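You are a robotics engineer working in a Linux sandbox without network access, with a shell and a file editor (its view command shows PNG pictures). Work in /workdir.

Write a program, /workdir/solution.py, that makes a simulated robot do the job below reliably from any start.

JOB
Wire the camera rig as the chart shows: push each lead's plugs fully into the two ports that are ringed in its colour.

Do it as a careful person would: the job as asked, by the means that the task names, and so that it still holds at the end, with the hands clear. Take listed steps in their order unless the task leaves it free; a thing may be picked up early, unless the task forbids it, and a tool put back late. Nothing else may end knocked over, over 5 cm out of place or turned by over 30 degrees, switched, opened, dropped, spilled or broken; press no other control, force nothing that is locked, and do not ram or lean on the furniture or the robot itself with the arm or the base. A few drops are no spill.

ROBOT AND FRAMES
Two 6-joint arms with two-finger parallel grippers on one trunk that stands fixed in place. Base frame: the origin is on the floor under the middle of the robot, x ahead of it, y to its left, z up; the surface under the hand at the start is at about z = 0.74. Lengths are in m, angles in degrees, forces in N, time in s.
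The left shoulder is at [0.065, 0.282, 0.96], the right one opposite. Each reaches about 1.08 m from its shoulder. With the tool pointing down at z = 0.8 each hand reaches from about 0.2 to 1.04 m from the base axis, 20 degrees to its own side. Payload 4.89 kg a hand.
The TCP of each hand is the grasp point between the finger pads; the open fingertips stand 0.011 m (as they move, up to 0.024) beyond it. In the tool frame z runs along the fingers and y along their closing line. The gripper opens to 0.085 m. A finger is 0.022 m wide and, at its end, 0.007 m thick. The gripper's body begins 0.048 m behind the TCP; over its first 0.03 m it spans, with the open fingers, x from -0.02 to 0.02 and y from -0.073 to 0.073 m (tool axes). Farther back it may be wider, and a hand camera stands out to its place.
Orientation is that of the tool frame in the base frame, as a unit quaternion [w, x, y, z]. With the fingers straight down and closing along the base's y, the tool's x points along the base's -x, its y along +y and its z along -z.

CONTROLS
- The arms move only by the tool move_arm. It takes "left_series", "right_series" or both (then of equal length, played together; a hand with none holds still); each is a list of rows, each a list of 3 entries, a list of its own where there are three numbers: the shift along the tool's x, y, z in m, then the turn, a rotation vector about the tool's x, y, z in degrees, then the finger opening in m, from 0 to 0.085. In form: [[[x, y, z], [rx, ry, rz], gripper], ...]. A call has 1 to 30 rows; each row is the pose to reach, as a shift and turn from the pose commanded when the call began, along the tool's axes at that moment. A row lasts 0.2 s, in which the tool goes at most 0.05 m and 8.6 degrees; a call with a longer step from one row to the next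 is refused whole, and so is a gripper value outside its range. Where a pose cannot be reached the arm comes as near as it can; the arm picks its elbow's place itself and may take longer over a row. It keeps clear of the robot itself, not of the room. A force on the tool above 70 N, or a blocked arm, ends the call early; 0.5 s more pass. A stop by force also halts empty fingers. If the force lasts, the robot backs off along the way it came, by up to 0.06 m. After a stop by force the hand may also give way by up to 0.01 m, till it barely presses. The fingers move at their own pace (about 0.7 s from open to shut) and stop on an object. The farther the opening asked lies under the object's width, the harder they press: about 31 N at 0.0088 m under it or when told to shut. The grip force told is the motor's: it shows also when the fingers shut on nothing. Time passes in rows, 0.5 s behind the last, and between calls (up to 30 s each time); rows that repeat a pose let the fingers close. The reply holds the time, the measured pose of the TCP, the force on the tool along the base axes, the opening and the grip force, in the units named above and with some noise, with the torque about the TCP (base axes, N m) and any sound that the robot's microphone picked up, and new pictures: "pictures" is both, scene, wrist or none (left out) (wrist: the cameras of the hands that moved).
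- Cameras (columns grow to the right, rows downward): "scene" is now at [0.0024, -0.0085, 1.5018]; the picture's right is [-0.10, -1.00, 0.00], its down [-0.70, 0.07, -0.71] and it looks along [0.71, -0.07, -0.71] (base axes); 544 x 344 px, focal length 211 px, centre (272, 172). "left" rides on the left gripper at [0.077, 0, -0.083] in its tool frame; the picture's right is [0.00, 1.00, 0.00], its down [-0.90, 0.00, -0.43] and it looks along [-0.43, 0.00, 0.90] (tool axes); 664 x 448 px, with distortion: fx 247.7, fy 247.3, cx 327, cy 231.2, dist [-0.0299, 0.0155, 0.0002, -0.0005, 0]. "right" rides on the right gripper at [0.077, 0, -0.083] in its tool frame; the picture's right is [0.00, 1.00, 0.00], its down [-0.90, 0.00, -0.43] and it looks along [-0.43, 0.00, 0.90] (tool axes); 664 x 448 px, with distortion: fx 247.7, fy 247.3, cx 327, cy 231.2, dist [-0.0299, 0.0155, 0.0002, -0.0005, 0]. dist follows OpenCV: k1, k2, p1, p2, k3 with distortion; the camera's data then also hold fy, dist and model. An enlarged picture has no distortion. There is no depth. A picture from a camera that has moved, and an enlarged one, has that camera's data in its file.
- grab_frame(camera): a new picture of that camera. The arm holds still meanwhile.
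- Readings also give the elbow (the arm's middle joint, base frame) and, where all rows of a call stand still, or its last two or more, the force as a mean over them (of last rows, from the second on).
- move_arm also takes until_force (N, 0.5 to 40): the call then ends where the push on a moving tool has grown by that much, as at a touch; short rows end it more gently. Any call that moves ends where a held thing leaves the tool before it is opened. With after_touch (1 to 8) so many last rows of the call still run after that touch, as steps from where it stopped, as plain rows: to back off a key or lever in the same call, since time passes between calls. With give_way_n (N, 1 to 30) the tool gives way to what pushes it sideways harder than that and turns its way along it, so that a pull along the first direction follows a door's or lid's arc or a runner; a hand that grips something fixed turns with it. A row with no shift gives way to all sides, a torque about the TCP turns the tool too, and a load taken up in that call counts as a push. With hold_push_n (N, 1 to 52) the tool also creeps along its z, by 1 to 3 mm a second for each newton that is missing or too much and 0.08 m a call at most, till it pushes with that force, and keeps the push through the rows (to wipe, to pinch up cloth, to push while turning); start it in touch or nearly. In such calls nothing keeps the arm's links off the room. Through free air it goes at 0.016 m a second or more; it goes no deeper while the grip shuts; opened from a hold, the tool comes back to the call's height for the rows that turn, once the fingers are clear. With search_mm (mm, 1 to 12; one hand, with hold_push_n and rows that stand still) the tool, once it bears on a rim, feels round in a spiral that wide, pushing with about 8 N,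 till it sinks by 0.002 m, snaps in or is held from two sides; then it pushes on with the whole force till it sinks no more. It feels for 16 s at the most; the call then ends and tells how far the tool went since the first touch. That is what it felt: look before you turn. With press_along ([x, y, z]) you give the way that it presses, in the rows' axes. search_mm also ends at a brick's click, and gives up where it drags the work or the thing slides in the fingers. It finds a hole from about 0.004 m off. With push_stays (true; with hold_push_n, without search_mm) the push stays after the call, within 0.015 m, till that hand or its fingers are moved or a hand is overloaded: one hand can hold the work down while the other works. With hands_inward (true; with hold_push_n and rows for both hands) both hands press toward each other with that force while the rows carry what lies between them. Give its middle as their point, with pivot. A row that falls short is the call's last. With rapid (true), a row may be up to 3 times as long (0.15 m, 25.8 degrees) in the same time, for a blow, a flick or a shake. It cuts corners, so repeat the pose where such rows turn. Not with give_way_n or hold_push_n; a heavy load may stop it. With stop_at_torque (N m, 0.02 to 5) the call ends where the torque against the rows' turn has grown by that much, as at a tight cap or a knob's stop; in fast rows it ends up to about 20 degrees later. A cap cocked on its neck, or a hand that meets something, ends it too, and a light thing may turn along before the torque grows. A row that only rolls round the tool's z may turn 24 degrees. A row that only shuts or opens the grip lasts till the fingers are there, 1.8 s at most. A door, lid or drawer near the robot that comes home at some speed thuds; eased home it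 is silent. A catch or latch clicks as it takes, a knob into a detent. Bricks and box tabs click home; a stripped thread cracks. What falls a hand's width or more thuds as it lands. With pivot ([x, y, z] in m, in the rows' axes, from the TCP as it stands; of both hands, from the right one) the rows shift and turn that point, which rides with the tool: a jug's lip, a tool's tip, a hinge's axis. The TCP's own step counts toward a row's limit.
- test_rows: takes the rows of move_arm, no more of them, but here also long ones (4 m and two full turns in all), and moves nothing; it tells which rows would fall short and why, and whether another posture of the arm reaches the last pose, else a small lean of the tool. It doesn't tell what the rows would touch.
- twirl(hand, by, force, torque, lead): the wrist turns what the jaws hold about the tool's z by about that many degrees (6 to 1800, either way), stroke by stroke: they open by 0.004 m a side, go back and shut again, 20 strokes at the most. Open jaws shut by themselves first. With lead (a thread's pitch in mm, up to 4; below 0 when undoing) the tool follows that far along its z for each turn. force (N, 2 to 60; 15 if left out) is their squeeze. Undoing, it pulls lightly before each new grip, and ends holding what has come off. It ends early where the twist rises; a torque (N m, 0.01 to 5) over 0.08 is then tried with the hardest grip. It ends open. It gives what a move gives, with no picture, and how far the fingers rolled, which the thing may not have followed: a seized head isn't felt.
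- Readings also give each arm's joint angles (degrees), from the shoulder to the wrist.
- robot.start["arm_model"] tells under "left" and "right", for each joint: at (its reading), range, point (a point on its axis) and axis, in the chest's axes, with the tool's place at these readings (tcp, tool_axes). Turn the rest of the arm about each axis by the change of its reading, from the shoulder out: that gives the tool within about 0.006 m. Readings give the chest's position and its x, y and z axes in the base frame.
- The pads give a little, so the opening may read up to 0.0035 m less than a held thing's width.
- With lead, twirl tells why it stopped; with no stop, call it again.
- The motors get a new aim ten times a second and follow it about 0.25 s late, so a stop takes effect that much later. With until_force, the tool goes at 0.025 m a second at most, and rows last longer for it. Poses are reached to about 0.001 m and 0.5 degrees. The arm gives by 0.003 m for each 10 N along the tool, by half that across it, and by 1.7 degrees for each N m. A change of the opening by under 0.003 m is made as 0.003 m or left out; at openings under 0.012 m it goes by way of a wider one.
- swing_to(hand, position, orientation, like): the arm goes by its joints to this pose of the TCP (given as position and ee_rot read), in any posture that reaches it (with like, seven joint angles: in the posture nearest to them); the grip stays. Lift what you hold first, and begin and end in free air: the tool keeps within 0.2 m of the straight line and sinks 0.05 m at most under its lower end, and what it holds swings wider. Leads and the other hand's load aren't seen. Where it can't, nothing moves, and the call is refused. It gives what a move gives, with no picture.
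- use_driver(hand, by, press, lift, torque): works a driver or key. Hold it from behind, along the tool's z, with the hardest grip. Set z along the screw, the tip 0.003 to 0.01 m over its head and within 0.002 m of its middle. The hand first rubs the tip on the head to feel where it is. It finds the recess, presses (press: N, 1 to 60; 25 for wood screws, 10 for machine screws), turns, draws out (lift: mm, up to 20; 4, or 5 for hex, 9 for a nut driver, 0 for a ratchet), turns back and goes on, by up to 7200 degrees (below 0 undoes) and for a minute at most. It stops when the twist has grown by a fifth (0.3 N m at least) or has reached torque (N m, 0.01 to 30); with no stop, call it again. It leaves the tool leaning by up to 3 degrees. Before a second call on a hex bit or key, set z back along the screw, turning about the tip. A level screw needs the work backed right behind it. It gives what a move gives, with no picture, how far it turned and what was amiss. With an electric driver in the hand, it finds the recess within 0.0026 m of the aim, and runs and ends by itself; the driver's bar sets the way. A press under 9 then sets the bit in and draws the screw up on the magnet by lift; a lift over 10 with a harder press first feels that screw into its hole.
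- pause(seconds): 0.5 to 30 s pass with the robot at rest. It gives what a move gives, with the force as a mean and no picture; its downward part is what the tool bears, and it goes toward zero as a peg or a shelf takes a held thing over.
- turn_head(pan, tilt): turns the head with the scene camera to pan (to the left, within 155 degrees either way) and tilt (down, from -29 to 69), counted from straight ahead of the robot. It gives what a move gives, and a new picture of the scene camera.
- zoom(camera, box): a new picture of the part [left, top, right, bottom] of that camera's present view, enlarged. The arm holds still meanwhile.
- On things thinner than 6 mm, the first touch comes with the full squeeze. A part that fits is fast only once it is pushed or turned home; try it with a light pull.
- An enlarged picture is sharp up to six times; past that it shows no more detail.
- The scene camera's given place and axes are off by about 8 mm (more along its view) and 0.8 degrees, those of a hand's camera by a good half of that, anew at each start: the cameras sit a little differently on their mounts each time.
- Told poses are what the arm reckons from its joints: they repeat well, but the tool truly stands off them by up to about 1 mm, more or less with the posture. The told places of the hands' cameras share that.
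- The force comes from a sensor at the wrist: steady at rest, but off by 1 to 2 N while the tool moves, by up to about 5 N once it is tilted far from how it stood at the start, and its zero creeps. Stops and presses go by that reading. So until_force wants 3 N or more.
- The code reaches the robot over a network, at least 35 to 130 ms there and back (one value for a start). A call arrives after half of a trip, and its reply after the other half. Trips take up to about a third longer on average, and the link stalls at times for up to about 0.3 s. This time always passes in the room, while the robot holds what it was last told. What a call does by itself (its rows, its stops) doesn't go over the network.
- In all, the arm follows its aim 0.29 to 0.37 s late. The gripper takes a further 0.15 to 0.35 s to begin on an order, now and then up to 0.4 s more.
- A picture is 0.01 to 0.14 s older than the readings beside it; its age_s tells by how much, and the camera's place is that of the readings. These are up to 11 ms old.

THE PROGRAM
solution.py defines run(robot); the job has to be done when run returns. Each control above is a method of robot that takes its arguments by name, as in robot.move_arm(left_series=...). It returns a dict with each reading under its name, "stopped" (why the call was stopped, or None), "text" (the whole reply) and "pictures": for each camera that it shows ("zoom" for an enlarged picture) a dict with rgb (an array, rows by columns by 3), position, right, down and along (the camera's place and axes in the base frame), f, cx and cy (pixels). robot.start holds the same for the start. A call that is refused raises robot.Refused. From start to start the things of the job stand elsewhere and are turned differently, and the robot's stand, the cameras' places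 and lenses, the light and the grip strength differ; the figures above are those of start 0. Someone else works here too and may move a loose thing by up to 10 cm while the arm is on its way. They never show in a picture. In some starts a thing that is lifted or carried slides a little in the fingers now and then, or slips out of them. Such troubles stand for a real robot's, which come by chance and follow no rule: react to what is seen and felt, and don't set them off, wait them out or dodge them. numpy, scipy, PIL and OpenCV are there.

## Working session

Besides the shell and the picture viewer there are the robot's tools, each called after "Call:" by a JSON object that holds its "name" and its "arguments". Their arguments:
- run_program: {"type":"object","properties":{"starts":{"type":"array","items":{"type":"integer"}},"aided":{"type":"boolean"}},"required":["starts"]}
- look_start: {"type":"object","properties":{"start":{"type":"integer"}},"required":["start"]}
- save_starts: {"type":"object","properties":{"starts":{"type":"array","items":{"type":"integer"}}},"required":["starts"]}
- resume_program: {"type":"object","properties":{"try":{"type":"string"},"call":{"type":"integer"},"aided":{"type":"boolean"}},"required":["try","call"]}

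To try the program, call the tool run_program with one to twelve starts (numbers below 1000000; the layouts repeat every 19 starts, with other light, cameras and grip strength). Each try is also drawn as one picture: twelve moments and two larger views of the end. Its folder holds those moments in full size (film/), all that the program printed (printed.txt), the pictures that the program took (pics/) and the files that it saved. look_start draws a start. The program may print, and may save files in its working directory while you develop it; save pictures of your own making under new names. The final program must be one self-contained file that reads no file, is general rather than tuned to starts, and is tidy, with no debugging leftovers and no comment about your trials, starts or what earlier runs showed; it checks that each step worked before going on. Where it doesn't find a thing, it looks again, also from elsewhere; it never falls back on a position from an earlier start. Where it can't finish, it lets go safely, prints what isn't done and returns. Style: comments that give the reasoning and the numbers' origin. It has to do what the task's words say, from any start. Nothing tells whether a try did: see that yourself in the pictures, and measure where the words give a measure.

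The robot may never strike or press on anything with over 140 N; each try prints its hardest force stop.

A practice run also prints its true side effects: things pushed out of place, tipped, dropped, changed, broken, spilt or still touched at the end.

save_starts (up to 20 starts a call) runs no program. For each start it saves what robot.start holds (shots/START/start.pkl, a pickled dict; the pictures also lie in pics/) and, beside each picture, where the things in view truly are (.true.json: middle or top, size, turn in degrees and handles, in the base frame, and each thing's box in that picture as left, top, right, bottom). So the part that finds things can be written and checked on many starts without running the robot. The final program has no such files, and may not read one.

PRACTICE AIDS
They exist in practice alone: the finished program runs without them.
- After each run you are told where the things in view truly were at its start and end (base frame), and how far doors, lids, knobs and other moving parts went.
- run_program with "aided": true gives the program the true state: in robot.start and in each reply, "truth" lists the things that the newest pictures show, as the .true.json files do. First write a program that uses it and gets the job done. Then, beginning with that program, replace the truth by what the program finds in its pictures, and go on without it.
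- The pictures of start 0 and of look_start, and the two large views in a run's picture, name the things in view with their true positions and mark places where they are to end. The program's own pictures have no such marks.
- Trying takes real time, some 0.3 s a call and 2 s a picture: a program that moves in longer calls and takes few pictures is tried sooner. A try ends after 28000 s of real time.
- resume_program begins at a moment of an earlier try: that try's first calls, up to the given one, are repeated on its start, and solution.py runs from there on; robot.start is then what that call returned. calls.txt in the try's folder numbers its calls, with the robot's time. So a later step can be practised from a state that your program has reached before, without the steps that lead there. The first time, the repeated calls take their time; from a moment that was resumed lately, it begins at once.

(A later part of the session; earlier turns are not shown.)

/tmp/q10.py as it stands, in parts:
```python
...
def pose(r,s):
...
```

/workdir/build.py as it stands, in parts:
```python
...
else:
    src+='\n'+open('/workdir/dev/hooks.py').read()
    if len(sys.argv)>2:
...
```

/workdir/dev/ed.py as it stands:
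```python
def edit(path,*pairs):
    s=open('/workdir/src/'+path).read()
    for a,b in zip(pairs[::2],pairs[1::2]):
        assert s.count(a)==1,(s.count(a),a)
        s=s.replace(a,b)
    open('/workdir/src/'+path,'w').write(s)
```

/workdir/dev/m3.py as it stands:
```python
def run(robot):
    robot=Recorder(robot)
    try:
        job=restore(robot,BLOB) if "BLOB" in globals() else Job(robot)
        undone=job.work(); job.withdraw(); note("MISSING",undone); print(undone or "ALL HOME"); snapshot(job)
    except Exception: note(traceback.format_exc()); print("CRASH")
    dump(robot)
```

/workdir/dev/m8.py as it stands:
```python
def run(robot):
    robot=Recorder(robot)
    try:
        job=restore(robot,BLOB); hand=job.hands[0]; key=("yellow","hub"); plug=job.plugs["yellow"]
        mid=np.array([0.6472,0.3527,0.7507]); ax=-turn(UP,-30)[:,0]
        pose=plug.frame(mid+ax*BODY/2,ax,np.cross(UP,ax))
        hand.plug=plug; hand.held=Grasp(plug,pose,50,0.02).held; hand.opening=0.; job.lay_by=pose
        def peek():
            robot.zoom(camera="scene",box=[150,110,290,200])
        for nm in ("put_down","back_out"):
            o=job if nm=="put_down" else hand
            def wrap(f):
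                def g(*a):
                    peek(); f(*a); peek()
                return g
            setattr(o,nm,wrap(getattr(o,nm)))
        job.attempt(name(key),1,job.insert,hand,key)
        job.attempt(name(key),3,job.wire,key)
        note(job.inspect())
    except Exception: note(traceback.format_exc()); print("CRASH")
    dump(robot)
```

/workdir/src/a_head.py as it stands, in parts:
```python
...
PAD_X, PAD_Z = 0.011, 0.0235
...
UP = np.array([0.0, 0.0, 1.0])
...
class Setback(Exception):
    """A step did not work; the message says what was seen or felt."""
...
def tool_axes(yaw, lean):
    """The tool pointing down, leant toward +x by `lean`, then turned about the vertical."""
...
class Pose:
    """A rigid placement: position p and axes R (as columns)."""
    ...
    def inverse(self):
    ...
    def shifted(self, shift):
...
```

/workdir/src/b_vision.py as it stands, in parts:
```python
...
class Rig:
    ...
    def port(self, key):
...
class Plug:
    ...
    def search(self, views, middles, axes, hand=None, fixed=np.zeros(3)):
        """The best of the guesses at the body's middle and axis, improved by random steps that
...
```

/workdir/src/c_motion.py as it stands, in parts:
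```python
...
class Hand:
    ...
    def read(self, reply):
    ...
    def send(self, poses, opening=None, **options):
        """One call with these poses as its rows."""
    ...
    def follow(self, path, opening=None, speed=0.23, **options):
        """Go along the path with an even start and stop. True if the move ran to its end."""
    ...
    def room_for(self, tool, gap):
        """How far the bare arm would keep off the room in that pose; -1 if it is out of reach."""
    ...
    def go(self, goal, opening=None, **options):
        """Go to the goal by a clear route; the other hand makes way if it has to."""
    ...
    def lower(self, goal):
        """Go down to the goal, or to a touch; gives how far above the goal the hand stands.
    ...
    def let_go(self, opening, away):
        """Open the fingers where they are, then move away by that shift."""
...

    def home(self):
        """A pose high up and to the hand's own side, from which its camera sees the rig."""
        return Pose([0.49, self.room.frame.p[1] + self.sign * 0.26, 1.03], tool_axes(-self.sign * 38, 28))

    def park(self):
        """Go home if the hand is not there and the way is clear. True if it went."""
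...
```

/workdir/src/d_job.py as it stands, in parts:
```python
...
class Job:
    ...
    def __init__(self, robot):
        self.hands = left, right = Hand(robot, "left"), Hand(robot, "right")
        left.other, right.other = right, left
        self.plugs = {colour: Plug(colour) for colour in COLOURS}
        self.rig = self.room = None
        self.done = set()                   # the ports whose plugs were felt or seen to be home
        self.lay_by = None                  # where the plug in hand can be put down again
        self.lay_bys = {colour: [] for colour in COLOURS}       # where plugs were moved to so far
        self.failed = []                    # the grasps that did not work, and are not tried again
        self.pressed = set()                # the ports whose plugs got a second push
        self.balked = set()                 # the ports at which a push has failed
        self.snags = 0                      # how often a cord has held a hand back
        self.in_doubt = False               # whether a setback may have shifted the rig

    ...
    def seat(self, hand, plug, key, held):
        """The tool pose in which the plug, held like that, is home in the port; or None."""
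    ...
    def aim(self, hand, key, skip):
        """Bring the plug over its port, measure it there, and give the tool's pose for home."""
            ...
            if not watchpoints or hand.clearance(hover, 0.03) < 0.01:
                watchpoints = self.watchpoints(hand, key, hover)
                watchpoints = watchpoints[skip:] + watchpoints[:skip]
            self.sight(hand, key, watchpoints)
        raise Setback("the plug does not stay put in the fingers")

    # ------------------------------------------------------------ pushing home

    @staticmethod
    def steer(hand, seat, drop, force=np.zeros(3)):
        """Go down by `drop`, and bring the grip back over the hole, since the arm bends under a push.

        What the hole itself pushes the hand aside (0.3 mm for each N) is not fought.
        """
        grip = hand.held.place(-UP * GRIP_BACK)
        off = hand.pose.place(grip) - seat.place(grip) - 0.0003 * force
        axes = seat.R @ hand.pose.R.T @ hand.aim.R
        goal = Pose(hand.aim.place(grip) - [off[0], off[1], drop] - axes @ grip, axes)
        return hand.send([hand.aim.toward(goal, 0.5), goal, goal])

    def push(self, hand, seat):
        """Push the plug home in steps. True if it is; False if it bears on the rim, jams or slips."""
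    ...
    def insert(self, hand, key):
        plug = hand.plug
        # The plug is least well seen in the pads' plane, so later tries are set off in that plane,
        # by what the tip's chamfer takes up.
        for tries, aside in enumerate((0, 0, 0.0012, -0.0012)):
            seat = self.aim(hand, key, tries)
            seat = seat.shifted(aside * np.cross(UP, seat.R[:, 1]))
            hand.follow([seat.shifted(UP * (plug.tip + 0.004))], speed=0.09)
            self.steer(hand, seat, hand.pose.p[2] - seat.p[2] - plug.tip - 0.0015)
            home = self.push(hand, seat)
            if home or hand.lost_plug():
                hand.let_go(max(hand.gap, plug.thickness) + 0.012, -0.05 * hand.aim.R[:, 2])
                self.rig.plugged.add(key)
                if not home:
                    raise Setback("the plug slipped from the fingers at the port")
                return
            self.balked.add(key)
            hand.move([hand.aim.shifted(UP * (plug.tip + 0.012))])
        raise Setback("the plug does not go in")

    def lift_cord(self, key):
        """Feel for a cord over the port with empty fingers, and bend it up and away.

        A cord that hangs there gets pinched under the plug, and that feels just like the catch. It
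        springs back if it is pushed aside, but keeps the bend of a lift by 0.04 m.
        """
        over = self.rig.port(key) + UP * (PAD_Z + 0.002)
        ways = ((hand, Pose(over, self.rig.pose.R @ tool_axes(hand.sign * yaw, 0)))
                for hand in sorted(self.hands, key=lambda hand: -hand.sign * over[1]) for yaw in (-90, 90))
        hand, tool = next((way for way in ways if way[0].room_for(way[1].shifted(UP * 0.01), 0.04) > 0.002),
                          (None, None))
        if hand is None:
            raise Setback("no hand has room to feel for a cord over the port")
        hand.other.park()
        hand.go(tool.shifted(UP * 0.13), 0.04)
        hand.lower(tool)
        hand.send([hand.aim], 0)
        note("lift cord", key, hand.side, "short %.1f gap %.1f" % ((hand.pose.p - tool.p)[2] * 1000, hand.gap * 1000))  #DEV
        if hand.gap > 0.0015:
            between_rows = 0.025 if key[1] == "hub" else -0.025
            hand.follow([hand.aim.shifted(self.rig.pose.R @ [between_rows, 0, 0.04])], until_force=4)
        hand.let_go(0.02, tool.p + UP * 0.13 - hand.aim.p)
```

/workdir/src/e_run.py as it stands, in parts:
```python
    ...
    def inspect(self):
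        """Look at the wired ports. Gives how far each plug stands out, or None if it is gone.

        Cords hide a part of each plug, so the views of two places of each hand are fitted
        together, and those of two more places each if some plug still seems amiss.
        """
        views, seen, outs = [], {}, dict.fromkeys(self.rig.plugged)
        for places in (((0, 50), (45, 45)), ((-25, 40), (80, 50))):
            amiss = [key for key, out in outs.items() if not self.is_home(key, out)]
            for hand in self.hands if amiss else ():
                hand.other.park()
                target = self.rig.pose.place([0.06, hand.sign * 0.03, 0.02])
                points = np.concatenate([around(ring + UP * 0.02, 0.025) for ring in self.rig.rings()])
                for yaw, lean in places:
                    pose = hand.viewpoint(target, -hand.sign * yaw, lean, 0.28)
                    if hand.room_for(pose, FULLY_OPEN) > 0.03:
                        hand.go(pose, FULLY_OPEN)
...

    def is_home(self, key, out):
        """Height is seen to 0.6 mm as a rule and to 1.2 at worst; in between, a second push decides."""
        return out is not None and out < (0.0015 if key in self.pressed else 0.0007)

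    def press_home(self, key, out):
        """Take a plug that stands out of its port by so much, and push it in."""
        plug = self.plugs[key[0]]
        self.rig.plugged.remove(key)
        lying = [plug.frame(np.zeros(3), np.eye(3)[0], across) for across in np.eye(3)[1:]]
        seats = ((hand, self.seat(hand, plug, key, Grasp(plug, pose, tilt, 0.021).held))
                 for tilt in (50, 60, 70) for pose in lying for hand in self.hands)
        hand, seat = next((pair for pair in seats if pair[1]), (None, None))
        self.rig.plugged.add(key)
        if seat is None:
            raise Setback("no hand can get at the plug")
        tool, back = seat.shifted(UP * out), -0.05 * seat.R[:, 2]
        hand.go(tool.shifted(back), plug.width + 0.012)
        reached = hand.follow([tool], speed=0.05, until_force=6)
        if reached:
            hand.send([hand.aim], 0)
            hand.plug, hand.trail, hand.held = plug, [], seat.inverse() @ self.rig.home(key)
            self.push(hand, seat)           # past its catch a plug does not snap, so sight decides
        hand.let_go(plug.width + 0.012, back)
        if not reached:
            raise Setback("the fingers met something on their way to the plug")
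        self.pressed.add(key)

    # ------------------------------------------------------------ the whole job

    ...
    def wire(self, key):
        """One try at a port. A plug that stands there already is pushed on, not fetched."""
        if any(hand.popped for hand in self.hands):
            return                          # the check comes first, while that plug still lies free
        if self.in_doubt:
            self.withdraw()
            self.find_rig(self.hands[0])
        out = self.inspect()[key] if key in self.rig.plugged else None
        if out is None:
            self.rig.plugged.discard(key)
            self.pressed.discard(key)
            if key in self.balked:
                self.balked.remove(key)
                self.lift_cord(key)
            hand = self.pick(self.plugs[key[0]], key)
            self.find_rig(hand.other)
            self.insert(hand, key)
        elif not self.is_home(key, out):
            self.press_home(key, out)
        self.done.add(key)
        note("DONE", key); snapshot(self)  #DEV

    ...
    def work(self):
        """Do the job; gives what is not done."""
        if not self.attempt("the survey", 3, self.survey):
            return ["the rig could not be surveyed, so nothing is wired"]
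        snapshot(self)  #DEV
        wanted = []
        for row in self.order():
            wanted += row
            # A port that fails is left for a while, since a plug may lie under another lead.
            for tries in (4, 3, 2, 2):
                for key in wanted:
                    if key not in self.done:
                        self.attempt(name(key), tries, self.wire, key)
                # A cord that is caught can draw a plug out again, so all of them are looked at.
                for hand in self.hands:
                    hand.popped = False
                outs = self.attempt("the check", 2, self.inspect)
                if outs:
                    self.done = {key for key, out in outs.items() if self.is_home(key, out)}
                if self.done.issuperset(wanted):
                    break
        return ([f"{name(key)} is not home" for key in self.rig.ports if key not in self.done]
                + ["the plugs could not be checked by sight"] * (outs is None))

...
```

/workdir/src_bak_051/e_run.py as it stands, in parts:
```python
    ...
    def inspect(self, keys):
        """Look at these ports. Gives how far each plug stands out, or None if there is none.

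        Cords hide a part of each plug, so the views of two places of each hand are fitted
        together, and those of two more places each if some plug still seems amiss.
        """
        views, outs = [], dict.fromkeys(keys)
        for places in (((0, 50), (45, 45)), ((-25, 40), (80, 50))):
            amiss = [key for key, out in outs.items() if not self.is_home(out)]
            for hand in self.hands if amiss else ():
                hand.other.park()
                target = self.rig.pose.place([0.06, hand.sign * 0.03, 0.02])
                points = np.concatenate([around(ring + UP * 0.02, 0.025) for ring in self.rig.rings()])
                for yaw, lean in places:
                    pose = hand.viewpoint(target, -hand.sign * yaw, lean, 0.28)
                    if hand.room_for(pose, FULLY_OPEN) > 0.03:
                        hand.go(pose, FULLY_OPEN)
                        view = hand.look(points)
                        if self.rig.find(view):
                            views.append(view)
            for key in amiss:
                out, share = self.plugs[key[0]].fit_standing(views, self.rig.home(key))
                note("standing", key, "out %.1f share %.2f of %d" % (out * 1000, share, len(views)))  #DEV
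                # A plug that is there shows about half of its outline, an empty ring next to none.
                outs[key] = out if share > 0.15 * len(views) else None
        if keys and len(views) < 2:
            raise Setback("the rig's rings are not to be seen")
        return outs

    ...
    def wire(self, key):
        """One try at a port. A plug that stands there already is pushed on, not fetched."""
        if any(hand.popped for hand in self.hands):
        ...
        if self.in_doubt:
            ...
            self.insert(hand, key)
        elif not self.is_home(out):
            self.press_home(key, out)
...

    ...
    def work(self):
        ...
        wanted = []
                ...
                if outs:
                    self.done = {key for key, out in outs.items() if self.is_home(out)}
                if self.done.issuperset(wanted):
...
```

```bash
cd /workdir; cp src_bak_051/e_run.py src_bak_051/d_job.py src/; cat > /tmp/e1.py <<'EOF'
import sys; sys.path.insert(0,'/workdir/dev')
from ed import edit
edit('e_run.py',
'''            amiss = [key for key, out in outs.items() if not self.is_home(out)]''',
'''            amiss = [key for key, out in outs.items() if not self.is_home(key, out)]''',
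'''    @staticmethod
    def is_home(out):
        """How far a plug stands out is seen to 0.6 mm at worst."""
        return out is not None and out < 0.0007
''','''    def is_home(self, key, out):
        """How far a plug stands out is seen to 0.6 mm, as a rule."""
        return out is not None and out < 0.0007 + self.misread.get(key, 0)
''',
'''        hand.let_go(plug.width + 0.012, back)
        if not reached:
            raise Setback("the fingers met something on their way to the plug")
''','''        hand.leave_port(plug.width + 0.012)
        if not reached:
            raise Setback("the fingers met something on their way to the plug")
        # It was felt to be firm, so up to 0.8 mm of what is seen now are put down to the cameras.
        self.misread[key] = np.clip(self.inspect([key])[key] or 0, 0, 0.0008)
''',
'''        tool, back = seat.shifted(UP * out), -0.05 * seat.R[:, 2]
        hand.go(tool.shifted(back), plug.width + 0.012)''',
'''        tool = seat.shifted(UP * out)
        hand.go(tool.shifted(-0.05 * tool.R[:, 2]), plug.width + 0.012)''',
'''        elif not self.is_home(out):''','''        elif not self.is_home(key, out):''',
'''if self.is_home(out)}''','''if self.is_home(key, out)}''')
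edit('d_job.py','''        self.balked = set() ''','''        self.misread = {}                   # by port: how far out its plug is seen when it is home
        self.balked = set() ''',
'''                hand.let_go(max(hand.gap, plug.thickness) + 0.012, -0.05 * hand.aim.R[:, 2])''',
'''                hand.leave_port(max(hand.gap, plug.thickness) + 0.012)''')
edit('c_motion.py','''    def home(self):''','''    def leave_port(self, opening):
        """Let go of a standing plug: back along the fingers, then up, off any cord under their tips."""
        self.let_go(opening, -0.05 * self.aim.R[:, 2])
        self.follow([self.aim.shifted(UP * 0.05)])

    def home(self):''')
EOF
python3 /tmp/e1.py; sed -i 's/job.inspect()/job.inspect(job.rig.plugged)/' dev/m8.py; python3 build.py dev/m3.py 052_start2073 400; awk '$1>440 && $1<604' runs/052_start2073/log.txt | grep -A12 "sight ('purple', 'hub') share 1" | cut -c1-150 | tail -12
```

```text
 594.2 #391 sight ('purple', 'hub') share 1.47 moved in hand [ 0.9 -0.2 -1.1] [ 0.   2.1 -0. ] y -0.2 spare 1.0
 597.6 #393   push left 11.8 off [0.56 0.1 ] F [0. 0. 0.] turn 0.34 
 598.9 #394   push left 8.3 off [ 0.08 -0.1 ] F [-0.2  0.1  2.4] turn 0.46 
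 600.2 #395   push left 7.0 off [0.42 0.13] F [-0.5  0.9  5.6] turn 0.28 
 601.5 #396   push left 5.2 off [0.07 0.03] F [ 2.   0.9 10.7] turn 0.41 
 602.8 #397    call left 3  ['heard: snap'] F [-0.7  1.2  9.7] gap 0.012
 602.8 #397   push left 1.0 off [ 0.54 -0.17] F [0.9 1.5 9.8] turn 0.22 snap
```

Call:
{"name": "resume_program", "arguments": {"try": "052_start2073", "call": 555}}

```text
start 2073: the program ran to its end; ended at 1303 s after 234 calls; force stops 1, the hardest at 70 N; side effects: none; picture: runs/056_start2073/film.png
truly, at the start (base frame, m): blue lead middle [0.81, 0.463, 0.746]; blue plug middle [0.692, 0.475, 0.75], turned -86.0 degrees; blue plug middle [0.694, 0.435, 0.75], turned -86.0 degrees; yellow lead middle [0.816, 0.381, 0.746]; yellow plug middle [0.695, 0.393, 0.75], turned -86.0 degrees; yellow plug middle [0.698, 0.353, 0.75], turned -86.0 degrees; purple lead middle [0.822, 0.3, 0.746]; purple plug middle [0.703, 0.311, 0.75], turned -86.0 degrees; purple plug middle [0.706, 0.271, 0.75], turned -86.0 degrees; red lead middle [0.823, -0.2, 0.746]; red plug middle [0.705, -0.18, 0.75], turned -90.0 degrees; red plug middle [0.705, -0.22, 0.75], turned -90.0 degrees; orange lead middle [0.823, -0.282, 0.746]; orange plug middle [0.703, -0.262, 0.75], turned -90.0 degrees; orange plug middle [0.703, -0.302, 0.75], turned -90.0 degrees; green lead middle [0.822, -0.364, 0.746]
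truly, at the end (base frame, m): blue lead middle [0.809, 0.12, 0.887]; blue plug middle [0.742, 0.155, 0.795], turned -98.0 degrees; blue plug middle [0.858, 0.166, 0.807], turned -96.0 degrees; yellow lead middle [0.801, 0.149, 0.829]; yellow plug middle [0.731, 0.068, 0.792], turned -164.0 degrees; yellow plug middle [0.853, 0.123, 0.804], turned -94.0 degrees; purple lead middle [0.78, 0.076, 0.862]; purple plug middle [0.72, -0.02, 0.794], turned -165.0 degrees; purple plug middle [0.845, 0.063, 0.812], turned -94.0 degrees; red lead middle [0.803, -0.061, 0.873]; red plug middle [0.837, 0.0, 0.8], turned -99.0 degrees; red plug middle [0.715, -0.063, 0.794], turned -25.0 degrees; orange lead middle [0.779, -0.052, 0.848]; orange plug middle [0.829, -0.06, 0.805], turned -108.0 degrees; orange plug middle [0.725, 0.024, 0.792], turned -38.0 degrees; green lead middle [0.749, -0.012, 0.83]
the hub's red plug: the plug does not lie as it was seen
the hub's red plug: the plug does not lie as it was seen
the hub's red plug: the plug does not lie as it was seen
the hub's red plug: the plug does not lie as it was seen
CRASH
```

```bash
cd /workdir; cat runs/040_*/log.txt runs/050_*/log.txt runs/052_*/log.txt | grep "push left.*snap" | python3 -c "
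import sys,re,numpy as np
v=np.array([[float(m[1]),float(m[2])] for m in (re.search(r'left (-?[\d.]+) .* F \[.*?(-?[\d.]+) *\]',l) for l in sys.stdin)])
print(len(v),np.percentile(v[:,0],[0,1,5,25,50,75,90,95,99,100]),np.percentile(v[:,1],[0,1,5,25,50,75,95,100]))
print(v[v[:,0]>0.6])"
```

```text
433 [-1.9   -1.1   -1.    -0.5    0.     0.3    0.6    0.7    1.068  1.8  ] [ 7.2  8.6  9.  10.4 12.9 14.4 15.9 28.6]
[[ 0.7 10.5]
 [ 0.7 13.6]
 [ 1.8 21.1]
 [ 1.3 28.6]
 [ 0.7 11.1]
 [ 0.9 10.5]
 [ 0.7 15.7]
 [ 0.7 15.6]
 [ 0.7 10.4]
 [ 0.7 11.3]
 [ 0.7 10.3]
 [ 0.8  9.4]
 [ 0.7 14.6]
 [ 0.9  8.8]
 [ 1.  10.3]
 [ 0.9 14.7]
 [ 0.8  9.8]
 [ 1.   9.8]
 [ 1.1 10.7]
 [ 0.7 12. ]
 [ 0.8 12.6]
 [ 0.7  9.9]
 [ 1.  13.4]
 [ 1.1  8.7]
 [ 1.2  9.9]
 [ 0.7 11.6]]
```

```bash
cd /workdir; python3 - <<'EOF'
import glob,re,numpy as np
R=[]
for f in sorted(sum((glob.glob('runs/%s_*/log.txt'%p) for p in ('022','023','025','028','040','050','052')),[])):
    last=None; pend={}
    for l in open(f):
        m=re.search(r'push left (-?[\d.]+) .* F \[.*?(-?[\d.]+) *\].*snap',l)
        if m: last=(float(m[1]),float(m[2]))
        m=re.search(r"DONE (\(.*\))",l)
        if m and last: pend[m[1]]=last; last=None
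        m=re.search(r"standing (\(.*\)) out (\S+) share (\S+)",l)
        if m and m[1] in pend and float(m[3])>0.6: R.append((m[1],*pend.pop(m[1]),float(m[2]),f))
import collections
by=collections.defaultdict(list)
for k,left,F,out,f in R: by[k].append((left,F,out))
for k,v in sorted(by.items()):
    v=np.array(v); print(k,len(v),'left %.2f F %.1f (min %.1f) out %.2f sd %.2f corr(left,out) %.2f corr(F,out) %.2f'%(v[:,0].mean(),v[:,1].mean(),v[:,1].min(),v[:,2].mean(),v[:,2].std(),np.corrcoef(v[:,0],v[:,2])[0,1],np.corrcoef(v[:,1],v[:,2])[0,1]))
for r in R:
    if r[3]>0.65: print(r)
EOF
```

```text
('blue', 'device') 83 left 0.16 F 11.2 (min 7.2) out -0.09 sd 0.20 corr(left,out) -0.14 corr(F,out) -0.14
('blue', 'hub') 83 left 0.11 F 11.7 (min 8.4) out 0.03 sd 0.39 corr(left,out) 0.03 corr(F,out) -0.11
('green', 'device') 84 left 0.18 F 11.8 (min 6.3) out -0.20 sd 0.23 corr(left,out) 0.14 corr(F,out) -0.11
('green', 'hub') 83 left 0.07 F 11.8 (min 7.9) out 0.13 sd 0.21 corr(left,out) -0.01 corr(F,out) 0.05
('orange', 'device') 83 left -0.21 F 12.9 (min 7.5) out 0.04 sd 0.22 corr(left,out) -0.00 corr(F,out) 0.02
('orange', 'hub') 83 left -0.17 F 12.5 (min 8.0) out 0.05 sd 0.22 corr(left,out) 0.13 corr(F,out) -0.17
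('purple', 'device') 83 left -0.14 F 13.6 (min 8.9) out 0.03 sd 0.24 corr(left,out) 0.19 corr(F,out) 0.06
('purple', 'hub') 81 left -0.05 F 13.3 (min 8.2) out -0.01 sd 0.36 corr(left,out) -0.10 corr(F,out) 0.25
('red', 'device') 83 left -0.15 F 13.1 (min 8.8) out -0.21 sd 0.27 corr(left,out) 0.01 corr(F,out) 0.20
('red', 'hub') 83 left -0.05 F 12.4 (min 8.8) out -0.30 sd 0.24 corr(left,out) 0.11 corr(F,out) 0.34
('yellow', 'device') 83 left -0.18 F 13.4 (min 9.1) out 0.03 sd 0.26 corr(left,out) 0.29 corr(F,out) 0.01
('yellow', 'hub') 82 left -0.09 F 12.2 (min 7.6) out 0.03 sd 0.21 corr(left,out) 0.24 corr(F,out) -0.05
("('purple', 'hub')", -0.5, 13.3, 1.0, 'runs/022_start2004/log.txt')
("('green', 'hub')", -0.6, 11.3, 0.8, 'runs/022_start2006/log.txt')
("('yellow', 'hub')", 0.4, 11.4, 0.8, 'runs/023_start2020/log.txt')
("('purple', 'hub')", -1.3, 27.8, 2.2, 'runs/025_start2034/log.txt')
("('green', 'hub')", -0.4, 9.2, 0.7, 'runs/028_start2044/log.txt')
("('blue', 'hub')", -0.1, 11.6, 3.0, 'runs/040_start2048/log.txt')
("('red', 'hub')", 1.3, 28.6, 1.1, 'runs/040_start2053/log.txt')
("('blue', 'hub')", 0.2, 14.3, 0.7, 'runs/050_start2065/log.txt')
("('green', 'hub')", 0.1, 16.0, 0.9, 'runs/052_start2073/log.txt')
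("('purple', 'hub')", 1.0, 9.8, 0.9, 'runs/052_start2073/log.txt')
```

```bash
cd /workdir; sed -i 's/> 1300/> 1800/' dev/hooks.py; python3 build.py dev/m3.py 052_start2073 555
```

```text
(no output)
```

Call:
{"name": "resume_program", "arguments": {"try": "052_start2073", "call": 555}}

```text
start 2073: the program ran to its end; ended at 1503 s after 332 calls; force stops 0; side effects: none; picture: runs/057_start2073/film.png
truly, at the start (base frame, m): blue lead middle [0.81, 0.463, 0.746]; blue plug middle [0.692, 0.475, 0.75], turned -86.0 degrees; blue plug middle [0.694, 0.435, 0.75], turned -86.0 degrees; yellow lead middle [0.816, 0.381, 0.746]; yellow plug middle [0.695, 0.393, 0.75], turned -86.0 degrees; yellow plug middle [0.698, 0.353, 0.75], turned -86.0 degrees; purple lead middle [0.822, 0.3, 0.746]; purple plug middle [0.703, 0.311, 0.75], turned -86.0 degrees; purple plug middle [0.706, 0.271, 0.75], turned -86.0 degrees; red lead middle [0.823, -0.2, 0.746]; red plug middle [0.705, -0.18, 0.75], turned -90.0 degrees; red plug middle [0.705, -0.22, 0.75], turned -90.0 degrees; orange lead middle [0.823, -0.282, 0.746]; orange plug middle [0.703, -0.262, 0.75], turned -90.0 degrees; orange plug middle [0.703, -0.302, 0.75], turned -90.0 degrees; green lead middle [0.822, -0.364, 0.746]
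truly, at the end (base frame, m): blue lead middle [0.805, 0.125, 0.89]; blue plug middle [0.742, 0.155, 0.795], turned -99.0 degrees; blue plug middle [0.858, 0.166, 0.807], turned -96.0 degrees; yellow lead middle [0.8, 0.15, 0.829]; yellow plug middle [0.731, 0.068, 0.792], turned -163.0 degrees; yellow plug middle [0.853, 0.123, 0.804], turned -94.0 degrees; purple lead middle [0.784, 0.077, 0.863]; purple plug middle [0.72, -0.02, 0.794], turned -165.0 degrees; purple plug middle [0.845, 0.063, 0.812], turned -94.0 degrees; red lead middle [0.808, -0.076, 0.858]; red plug middle [0.837, 0.0, 0.8], turned -99.0 degrees; red plug middle [0.716, -0.063, 0.796], turned -33.0 degrees; orange lead middle [0.788, -0.055, 0.826]; orange plug middle [0.83, -0.06, 0.805], turned -101.0 degrees; orange plug middle [0.725, 0.024, 0.792], turned -37.0 degrees; green lead middle [0.755, -0.02, 0.824]
the device's orange plug: the fingers met something on their way to the plug
the device's orange plug: the fingers met something on their way to the plug
["the hub's red plug is not home", "the device's orange plug is not home"]
```

```bash
cd /workdir; grep -v "register\|^  0\|  feel\|find" runs/057_start2073/log.txt | grep -v "standing.*out -" | grep -v "standing.*out 0.[0-4]" | cut -c1-150 | sed -n 1,150p
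```

```text
 887.6 #565 standing ('green', 'hub') out 0.9 share 3.07 of 4
 887.6 #565 standing ('orange', 'hub') out 0.5 share 3.22 of 4
 887.6 #565 standing ('purple', 'hub') out 1.1 share 2.69 of 4
 887.6 #565 standing ('orange', 'device') out 0.9 share 2.14 of 4
 911.5 #575 standing ('green', 'hub') out 0.8 share 5.01 of 8
 911.5 #575 standing ('purple', 'hub') out 1.0 share 4.71 of 8
 911.5 #575 standing ('orange', 'device') out 1.0 share 4.92 of 8
 929.8 #585 standing ('orange', 'device') out 0.7 share 1.77 of 4
 929.8 #585 DONE ('orange', 'device')
 947.0 #595 standing ('green', 'hub') out 0.8 share 3.08 of 4
 947.0 #595 standing ('purple', 'hub') out 0.9 share 2.56 of 4
 947.0 #595 standing ('orange', 'device') out 0.7 share 2.00 of 4
 970.4 #605 standing ('green', 'hub') out 0.7 share 4.90 of 8
 970.4 #605 standing ('purple', 'hub') out 0.9 share 4.66 of 8
 987.8 #615 standing ('green', 'hub') out 0.9 share 3.00 of 4
1008.2 #625 standing ('green', 'hub') out 0.7 share 5.17 of 8
1016.0 #628   push left 0.6 off [0.21 0.81] F [0. 0. 0.] turn 0.11 
1017.3 #629   push left 0.5 off [-0.01  0.65] F [-1.7  2.7  7.3] turn 0.38 
1018.5 #630   push left -0.3 off [0.27 0.68] F [ 1.6  3.  13. ] turn 0.79 
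1019.8 #631   push left -0.4 off [0.34 0.44] F [ 0.3  1.  19.7] turn 0.61 
1021.1 #632   push left -0.6 off [0.38 0.4 ] F [-0.7  2.4 27.7] turn 0.42 
1022.4 #633   push left -0.5 off [0.41 0.37] F [-2.4  2.5 35. ] turn 0.43 
1043.1 #647 DONE ('green', 'hub')
1060.0 #657 standing ('purple', 'hub') out 0.9 share 2.35 of 4
1080.7 #667 standing ('purple', 'hub') out 0.8 share 4.36 of 8
1089.5 #670   push left 0.8 off [0.17 0.12] F [0. 0. 0.] turn 0.28 
1090.8 #671   push left 0.8 off [0.2  0.24] F [-0.8  1.   6.8] turn 0.61 
1092.1 #672   push left 0.0 off [0.42 0.34] F [-1.7  1.7 12. ] turn 0.33 
1093.4 #673   push left -0.1 off [0.35 0.32] F [ 0.5  2.3 18.7] turn 0.95 
1094.7 #674   push left -0.1 off [0.51 0.25] F [ 2.5 -0.1 25.5] turn 0.37 
1095.9 #675   push left -2.4 off [0.66 0.07] F [ 2.   0.9 28.1] turn 0.58 
1117.2 #689 DONE ('purple', 'hub')
1134.2 #699 standing ('orange', 'device') out 0.8 share 2.11 of 4
1157.5 #709 standing ('orange', 'device') out 0.8 share 4.14 of 8
1174.8 #719 standing ('orange', 'device') out 1.1 share 2.24 of 4
1195.2 #729 standing ('orange', 'device') out 0.9 share 4.54 of 8
1205.0 #732    call left 9 stopped in row 7 (left hand): the force on the tool changed by as much [] F [-5.6  0.7  0.9] gap 0.0236
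1208.5 #735 SETBACK the device's orange plug the fingers met something on their way to the plug
1226.2 #746 DONE ('orange', 'device')
1245.1 #756 standing ('red', 'hub') out 1.4 share 2.71 of 4
1245.1 #756 standing ('orange', 'device') out 0.5 share 1.97 of 4
1268.9 #766 standing ('red', 'hub') out 1.5 share 4.84 of 8
1286.4 #776 standing ('red', 'hub') out 1.7 share 2.22 of 4
1307.4 #786 standing ('red', 'hub') out 1.7 share 4.34 of 8
1316.3 #789   push left 1.5 off [0.46 0.9 ] F [0. 0. 0.] turn 0.41 
1317.6 #790   push left 1.6 off [0.04 0.65] F [-0.9  1.7  6.7] turn 0.67 
1318.9 #791   push left -0.1 off [0.16 0.45] F [-1.   2.1 10.5] turn 0.39 
1320.2 #792   push left -0.2 off [0.05 0.22] F [ 0.6  2.2 16.5] turn 0.73 
1321.5 #793   push left -0.3 off [ 0.16 -0.02] F [-2.7  1.5 23.6] turn 0.27 
1322.8 #794   push left -0.4 off [-0.06  0.  ] F [-0.7  2.2 28.7] turn 0.58 
1324.2 #795   push left -3.8 off [-0.58  0.3 ] F [-1.1 -0.5 30.1] turn 0.39 
1345.0 #809 DONE ('red', 'hub')
1363.8 #819 standing ('orange', 'device') out 1.3 share 2.25 of 4
1387.6 #829 standing ('orange', 'device') out 0.9 share 4.38 of 8
1405.5 #839 standing ('orange', 'device') out 1.4 share 2.04 of 4
1426.5 #849 standing ('orange', 'device') out 0.7 share 4.26 of 8
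1436.2 #852    call left 9 stopped in row 7 (left hand): the force on the tool changed by as much [] F [-5.6  0.4 -0.3] gap 0.0244
1439.7 #855 SETBACK the device's orange plug the fingers met something on their way to the plug
1457.5 #866 standing ('orange', 'device') out 0.7 share 2.25 of 4
1457.5 #866 DONE ('orange', 'device')
1474.7 #876 standing ('red', 'hub') out 1.2 share 2.73 of 4
1474.7 #876 standing ('orange', 'device') out 0.7 share 2.29 of 4
1498.9 #886 standing ('red', 'hub') out 1.2 share 4.58 of 8
1498.9 #886 standing ('orange', 'device') out 0.9 share 4.63 of 8
1503.1 #887 MISSING ["the hub's red plug is not home", "the device's orange plug is not home"]
```

```bash
cd /workdir; cat > /tmp/e1.py <<'EOF'
import sys,re; sys.path.insert(0,'/workdir/dev')
from ed import edit
s=open('/workdir/src/e_run.py').read()
a=s.index('    def press_home'); b=s.index('    # ------------------------------------------------------------ the whole job')
s=s[:a]+'''    def press_home(self, key, out):
        """Take a plug that stands out of its port by so much, and push it in."""
        plug = self.plugs[key[0]]
        hand, tool = self.reach_over(key, out + 0.008, 0.03, self.press_yaws)
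        reached = hand.lower(tool) < 0.004
        if reached:
            seat = tool.shifted(-UP * (out - hand.pose.p[2] + tool.p[2]))
            hand.send([hand.aim], 0)
            hand.plug, hand.trail, hand.held = plug, [], seat.inverse() @ self.rig.home(key)
            self.push(hand, seat)           # past its catch a plug does not snap, so sight decides
        hand.leave_port(0.03)
        if not reached:
            self.press_yaws.append(self.press_yaws.pop(0))
            raise Setback("the fingers met something on their way to the plug")
        # It was felt to be firm, so up to 0.8 mm of what is seen now are put down to the cameras.
        self.misread[key] = np.clip(self.inspect([key])[key] or 0, 0, 0.0008)

'''+s[b:]
open('/workdir/src/e_run.py','w').write(s)
edit('e_run.py','''        elif not self.is_home(key, out):''','''        else:''')
edit('d_job.py',
'''    def lift_cord(self, key):''','''    def reach_over(self, key, height, opening, yaws):
        """Bring a hand over the loops, to go straight down to a port: that way it meets the fewest
        cords. Gives the hand, and its pose with the fingertips at that height over the port."""
        over = self.rig.port(key) + UP * (PAD_Z + height)
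        for hand, yaw in itertools.product(sorted(self.hands, key=lambda hand: -hand.sign * over[1]), yaws):
            tool = Pose(over, self.rig.pose.R @ tool_axes(hand.sign * yaw, 0))
            if all(hand.room_for(tool.shifted(UP * up), opening) > 0.002 for up in (0.01, 0.13)):
                hand.other.park()
                hand.go(tool.shifted(UP * 0.13), opening)
                return hand, tool
        raise Setback("no hand has room over the port")

    def lift_cord(self, key):''',
'''        over = self.rig.port(key) + UP * (PAD_Z + 0.002)
        ways = ((hand, Pose(over, self.rig.pose.R @ tool_axes(hand.sign * yaw, 0)))
                for hand in sorted(self.hands, key=lambda hand: -hand.sign * over[1]) for yaw in (-90, 90))
        hand, tool = next((way for way in ways if way[0].room_for(way[1].shifted(UP * 0.01), 0.04) > 0.002),
                          (None, None))
        if hand is None:
            raise Setback("no hand has room to feel for a cord over the port")
        hand.other.park()
        hand.go(tool.shifted(UP * 0.13), 0.04)
''','''        hand, tool = self.reach_over(key, 0.002, 0.04, (-90, 90))
''',
'''        self.balked = set() ''','''        self.press_yaws = [0, -90, 90]      # turns of the hand for a second push, the next one first
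        self.balked = set() ''')
EOF
python3 /tmp/e1.py; sed -i 's/seat = tool.shifted(-UP \* (out - hand.pose.p\[2\] + tool.p\[2\]))/seat = tool.shifted(UP * (short - out))/; s/        reached = hand.lower(tool) < 0.004/        short = hand.lower(tool)\n        reached = short < 0.004/' src/e_run.py; sed -n 34,58p src/e_run.py; python3 build.py dev/m3.py 052_start2073 555
cat > /tmp/t.py <<'EOF'
exec(open('/workdir/dev/off.py').read())
EOF
sed -n 1,60p dev/off.py
```

```text
        """How far a plug stands out is seen to 0.6 mm, as a rule."""
        return out is not None and out < 0.0007 + self.misread.get(key, 0)

    def press_home(self, key, out):
        """Take a plug that stands out of its port by so much, and push it in."""
        plug = self.plugs[key[0]]
        hand, tool = self.reach_over(key, out + 0.008, 0.03, self.press_yaws)
        short = hand.lower(tool)
        reached = short < 0.004
        if reached:
            seat = tool.shifted(UP * (short - out))
            hand.send([hand.aim], 0)
            hand.plug, hand.trail, hand.held = plug, [], seat.inverse() @ self.rig.home(key)
            self.push(hand, seat)           # past its catch a plug does not snap, so sight decides
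        hand.leave_port(0.03)
        if not reached:
            self.press_yaws.append(self.press_yaws.pop(0))
            raise Setback("the fingers met something on their way to the plug")
        # It was felt to be firm, so up to 0.8 mm of what is seen now are put down to the cameras.
        self.misread[key] = np.clip(self.inspect([key])[key] or 0, 0, 0.0008)

    # ------------------------------------------------------------ the whole job

    def order(self):
        """The ports in the order in which they are wired.
"""offline helpers: job=load(run,call); view(job,run,num,side)"""
import sys,pickle,time,glob,os,json,zlib,base64
__name__="replay"
src=''.join(open(f).read() for f in sorted(glob.glob('/workdir/src/[a-e]_*.py')))+open('/workdir/dev/hooks.py').read()
exec(compile(src,'src','exec'))
np.set_printoptions(precision=4,suppress=True,linewidth=200)
from PIL import Image
class Fake:
    start=None; Refused=Exception
def rundir(n): return glob.glob("/workdir/runs/%03d_*"%n)[0] if isinstance(n,int) else "/workdir/runs/%03d_start%d"%n
def first(run):
    d=rundir(run); return [x for x in sorted(glob.glob('/workdir/runs/*_'+d.split('_')[-1])) if os.path.exists(x+'/pics/000_left.json')][-1]
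def load(run,n=None):
    d=pickle.load(open(rundir(run)+'/replies.pkl','rb')); n=max(k for k in d['states'] if n is None or k<=n)
    reading=[r for name,kw,r in d['replies'][:n-d.get('base',0)] if 'left_position' in r][-1]
    return restore(Fake(),base64.b64encode(zlib.compress(pickle.dumps(dict(start=d['start'],state=d['states'][n],reading=reading,call=n,gains={c:colour_gains(pic(first(run)+'/pics/000_'+c)) for c in('left','right')})))))
def pic(f):
    d=json.load(open(f+'.json')); d['rgb']=np.array(Image.open(f+'.png').convert('RGB')); return d
def view(job,run,num,side):
    return View(pic(rundir(run)+'/pics/%03d_zoom'%num),side,job.hands[side=='right'].gains,job.hands[side=='right'].mount_error)
def zooms(run):
    """call number -> (picture number, camera)"""
    d=pickle.load(open(rundir(run)+'/replies.pkl','rb')); fs=sorted(int(os.path.basename(f).split('_')[0]) for f in glob.glob(rundir(run)+'/pics/*_zoom.png'))
    cs=[(i+1+d.get('base',0),kw['camera']) for i,(name,kw,r) in enumerate(d['replies']) if name=='zoom']
    return {c:(f,cam) for (c,cam),f in zip(cs,fs[-len(cs):])}
def at(job,run,call):
    f,cam=zooms(run)[call]; return view(job,run,f,cam)
def showclutter(cl,table,pts=None,k=4):
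    im=cv2.applyColorMap(np.clip((cl.tops-table)/0.02*255,0,255).astype(np.uint8),cv2.COLORMAP_VIRIDIS); im=cv2.resize(im,None,fx=k,fy=k,interpolation=0)
    if pts is not None:
        for p in pts:
            if p[2]<table+0.012: cv2.circle(im,tuple((((p[:2]-cl.corner)/0.001+.5)*k)[::-1].astype(int)),1,(0,0,255),-1)
    return im
def draw(plug,views,pose,out,size=400,reach=.032):
    k=len(views)-len(plug.last[0])
    for v,(pts,seen,n),g in zip(views,[([],[],[])]*k+plug.last[0],[[]]*k+plug.last[1]):
        im=(v.rgb*255).astype(np.uint8).copy(); im=cv2.resize(im,None,fx=3,fy=3)
        for part in plug.parts:
            cv2.polylines(im,[cv2.convexHull((v.project(pose.place(part))*3+1).round().astype(np.int32))],True,(255,255,255),1)
        for s,ok in zip(seen,g): cv2.circle(im,tuple((s*3+1).round().astype(int)),2,(0,0,0) if ok else (255,0,0),-1)
        c=v.project(pose.place(-UP*.010))*3; r=int(v.pixels_per_m(pose.p)*reach*3)
        out.append(cv2.resize(cv2.getRectSubPix(im,(2*r,2*r),tuple(c.astype(float))),(size,size),interpolation=cv2.INTER_AREA))
def sheet(out,cols,f='/workdir/dev/m1.png'):
    while len(out)%cols: out.append(out[0]*0)
    cv2.imwrite(f,np.vstack([np.hstack(out[i:i+cols]) for i in range(0,len(out),cols)])[...,::-1])
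def reading(run,call):
    d=pickle.load(open(rundir(run)+'/replies.pkl','rb'))
    return [r for name,kw,r in d['replies'][:call-d.get('base',0)] if 'left_position' in r][-1]
def resight(job,R,call,side,colour,out,flat=True,tilt=45,sides=None):
    h=job.hands[side=='right']; plug=job.plugs[colour]; h.read(reading(R,call))
    views=[at(job,R,call)]+[at(job,R,c) for c in (sides or [call-1])]; job.rig.register(views)
    tool=views[0].told@h.mount.inverse()
    held=Grasp(plug,plug.frame(np.zeros(3),np.array([-1.,0,0]),np.array([0,1.,0]) if flat else UP),tilt,0.02).held
    pose,share=plug.fit_held(views,Fingers(side,tool,h.gap),held); hd=tool.inverse()@pose
    print(call,'share %.2f'%share,'tip in tool',(hd.place(UP*plug.tip)*1000).round(2),'angle %.1f'%np.degrees(np.arctan2(hd.R[2,2],hd.R[0,2])),'spare %.1f'%(spare(hd)*1000))
    draw(plug,views,pose,out); return pose,views
```

Call:
{"name": "resume_program", "arguments": {"try": "052_start2073", "call": 555}}

```text
start 2073: the program ran to its end; ended at 1341 s after 233 calls; force stops 0; side effects: none; picture: runs/058_start2073/film.png
truly, at the start (base frame, m): blue lead middle [0.81, 0.463, 0.746]; blue plug middle [0.692, 0.475, 0.75], turned -86.0 degrees; blue plug middle [0.694, 0.435, 0.75], turned -86.0 degrees; yellow lead middle [0.816, 0.381, 0.746]; yellow plug middle [0.695, 0.393, 0.75], turned -86.0 degrees; yellow plug middle [0.698, 0.353, 0.75], turned -86.0 degrees; purple lead middle [0.822, 0.3, 0.746]; purple plug middle [0.703, 0.311, 0.75], turned -86.0 degrees; purple plug middle [0.706, 0.271, 0.75], turned -86.0 degrees; red lead middle [0.823, -0.2, 0.746]; red plug middle [0.705, -0.18, 0.75], turned -90.0 degrees; red plug middle [0.705, -0.22, 0.75],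 turned -90.0 degrees; orange lead middle [0.823, -0.282, 0.746]; orange plug middle [0.703, -0.262, 0.75], turned -90.0 degrees; orange plug middle [0.703, -0.302, 0.75], turned -90.0 degrees; green lead middle [0.822, -0.364, 0.746]
truly, at the end (base frame, m): blue lead middle [0.806, 0.123, 0.889]; blue plug middle [0.742, 0.155, 0.795], turned -98.0 degrees; blue plug middle [0.858, 0.166, 0.807], turned -96.0 degrees; yellow lead middle [0.802, 0.148, 0.816]; yellow plug middle [0.731, 0.068, 0.792], turned -164.0 degrees; yellow plug middle [0.853, 0.123, 0.804], turned -94.0 degrees; purple lead middle [0.783, 0.078, 0.862]; purple plug middle [0.72, -0.019, 0.795], turned -165.0 degrees; purple plug middle [0.845, 0.063, 0.812], turned -94.0 degrees; red lead middle [0.81, -0.071, 0.839]; red plug middle [0.837, 0.0, 0.8], turned -99.0 degrees; red plug middle [0.714, -0.063, 0.794], turned -26.0 degrees; orange lead middle [0.777, -0.05, 0.824]; orange plug middle [0.83, -0.06, 0.805], turned -103.0 degrees; orange plug middle [0.725, 0.024, 0.792], turned -38.0 degrees; green lead middle [0.753, -0.017, 0.827]
the device's orange plug: the fingers met something on their way to the plug
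the device's orange plug: the fingers met something on their way to the plug
the device's orange plug: the fingers met something on their way to the plug
the device's orange plug: the fingers met something on their way to the plug
the device's orange plug: the fingers met something on their way to the plug
ALL HOME
```

```bash
cd /workdir; grep -v "register\|^  0\|  feel\|find" runs/058_start2073/log.txt | grep -v "standing.*out -" | grep -v "standing.*out 0.[0-4]" | cut -c1-150 | sed -n 1,150p
```

```text
 887.1 #565 standing ('orange', 'hub') out 0.5 share 3.63 of 4
 887.1 #565 standing ('green', 'hub') out 1.0 share 3.29 of 4
 887.1 #565 standing ('orange', 'device') out 0.8 share 2.07 of 4
 887.1 #565 standing ('purple', 'hub') out 0.9 share 2.73 of 4
 909.9 #575 standing ('green', 'hub') out 0.8 share 5.33 of 8
 909.9 #575 standing ('orange', 'device') out 0.9 share 4.53 of 8
 909.9 #575 standing ('purple', 'hub') out 0.9 share 5.02 of 8
 928.0 #585 standing ('orange', 'device') out 0.8 share 2.11 of 4
 948.2 #595 standing ('orange', 'device') out 0.9 share 4.56 of 8
 959.0 #597    call right 17 stopped in row 17 (right hand): the force on the tool changed by as mu [] F [-0.5  1.   2.3] gap 0.03
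 962.5 #600 SETBACK the device's orange plug the fingers met something on their way to the plug
 979.0 #611 standing ('orange', 'device') out 0.5 share 2.11 of 4
 987.9 #613    call right 17 stopped in row 14 (right hand): the force on the tool changed by as mu [] F [-0.4  0.5  2.4] gap 0.03
 991.3 #616 SETBACK the device's orange plug the fingers met something on their way to the plug
1020.9 #629    call right 17 stopped in row 14 (right hand): the force on the tool changed by as mu [] F [-0.3  0.   1.1] gap 0.03
1024.4 #632 SETBACK the device's orange plug the fingers met something on their way to the plug
1043.9 #642 standing ('orange', 'hub') out 0.5 share 3.25 of 4
1043.9 #642 standing ('green', 'hub') out 0.9 share 3.12 of 4
1043.9 #642 standing ('orange', 'device') out 0.8 share 1.42 of 4
1043.9 #642 standing ('green', 'device') out 0.5 share 1.35 of 4
1067.1 #652 standing ('green', 'hub') out 0.7 share 4.92 of 8
1067.1 #652 standing ('orange', 'device') out 0.9 share 3.25 of 8
1085.4 #663 standing ('orange', 'device') out 1.1 share 1.47 of 4
1106.0 #673 standing ('orange', 'device') out 0.6 share 3.57 of 8
1117.1 #675    call right 17 stopped in row 17 (right hand): the force on the tool changed by as mu [] F [0.  0.8 2.7] gap 0.03
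1120.6 #678 SETBACK the device's orange plug the fingers met something on their way to the plug
1139.5 #689 standing ('orange', 'device') out 1.0 share 1.71 of 4
1160.3 #699 standing ('orange', 'device') out 1.3 share 3.50 of 8
1169.8 #701    call right 17 stopped in row 15 (right hand): the force on the tool changed by as mu [] F [-0.2 -0.1  3. ] gap 0.0304
1173.3 #704 SETBACK the device's orange plug the fingers met something on their way to the plug
1190.1 #714 standing ('orange', 'hub') out 0.5 share 3.38 of 4
1190.1 #714 standing ('green', 'hub') out 1.0 share 3.11 of 4
1190.1 #714 standing ('orange', 'device') out 0.6 share 1.94 of 4
1215.7 #724 standing ('green', 'hub') out 0.9 share 4.60 of 8
1234.1 #735 standing ('green', 'hub') out 1.0 share 3.27 of 4
1254.7 #745 standing ('green', 'hub') out 0.8 share 5.11 of 8
1270.2 #749   push left 1.0 off [ 0.39 -0.38] F [0. 0. 0.] turn 0.12 
1271.5 #750   push left 1.0 off [ 0.39 -0.38] F [1. 0. 8.] turn 0.12 
1272.8 #751   push left 0.8 off [ 0.48 -0.25] F [-1.1 -1.2 15.2] turn 0.26 
1274.1 #752   push left 0.7 off [ 0.42 -0.31] F [-1.2  1.5 23. ] turn 0.26 
1275.3 #753   push left 0.6 off [ 0.63 -0.33] F [-2.  -0.5 29.2] turn 0.23 
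1276.6 #754   push left 0.6 off [ 0.37 -0.24] F [-0.2  0.3 35.9] turn 0.52 
1296.5 #767 standing ('green', 'hub') out 1.0 share 3.19 of 4
1317.1 #777 standing ('green', 'hub') out 0.5 share 4.82 of 8
1317.1 #777 DONE ('green', 'hub')
1334.3 #787 standing ('green', 'hub') out 0.8 share 3.05 of 4
1334.3 #787 standing ('orange', 'device') out 0.6 share 1.87 of 4
1340.6 #788 MISSING []
```

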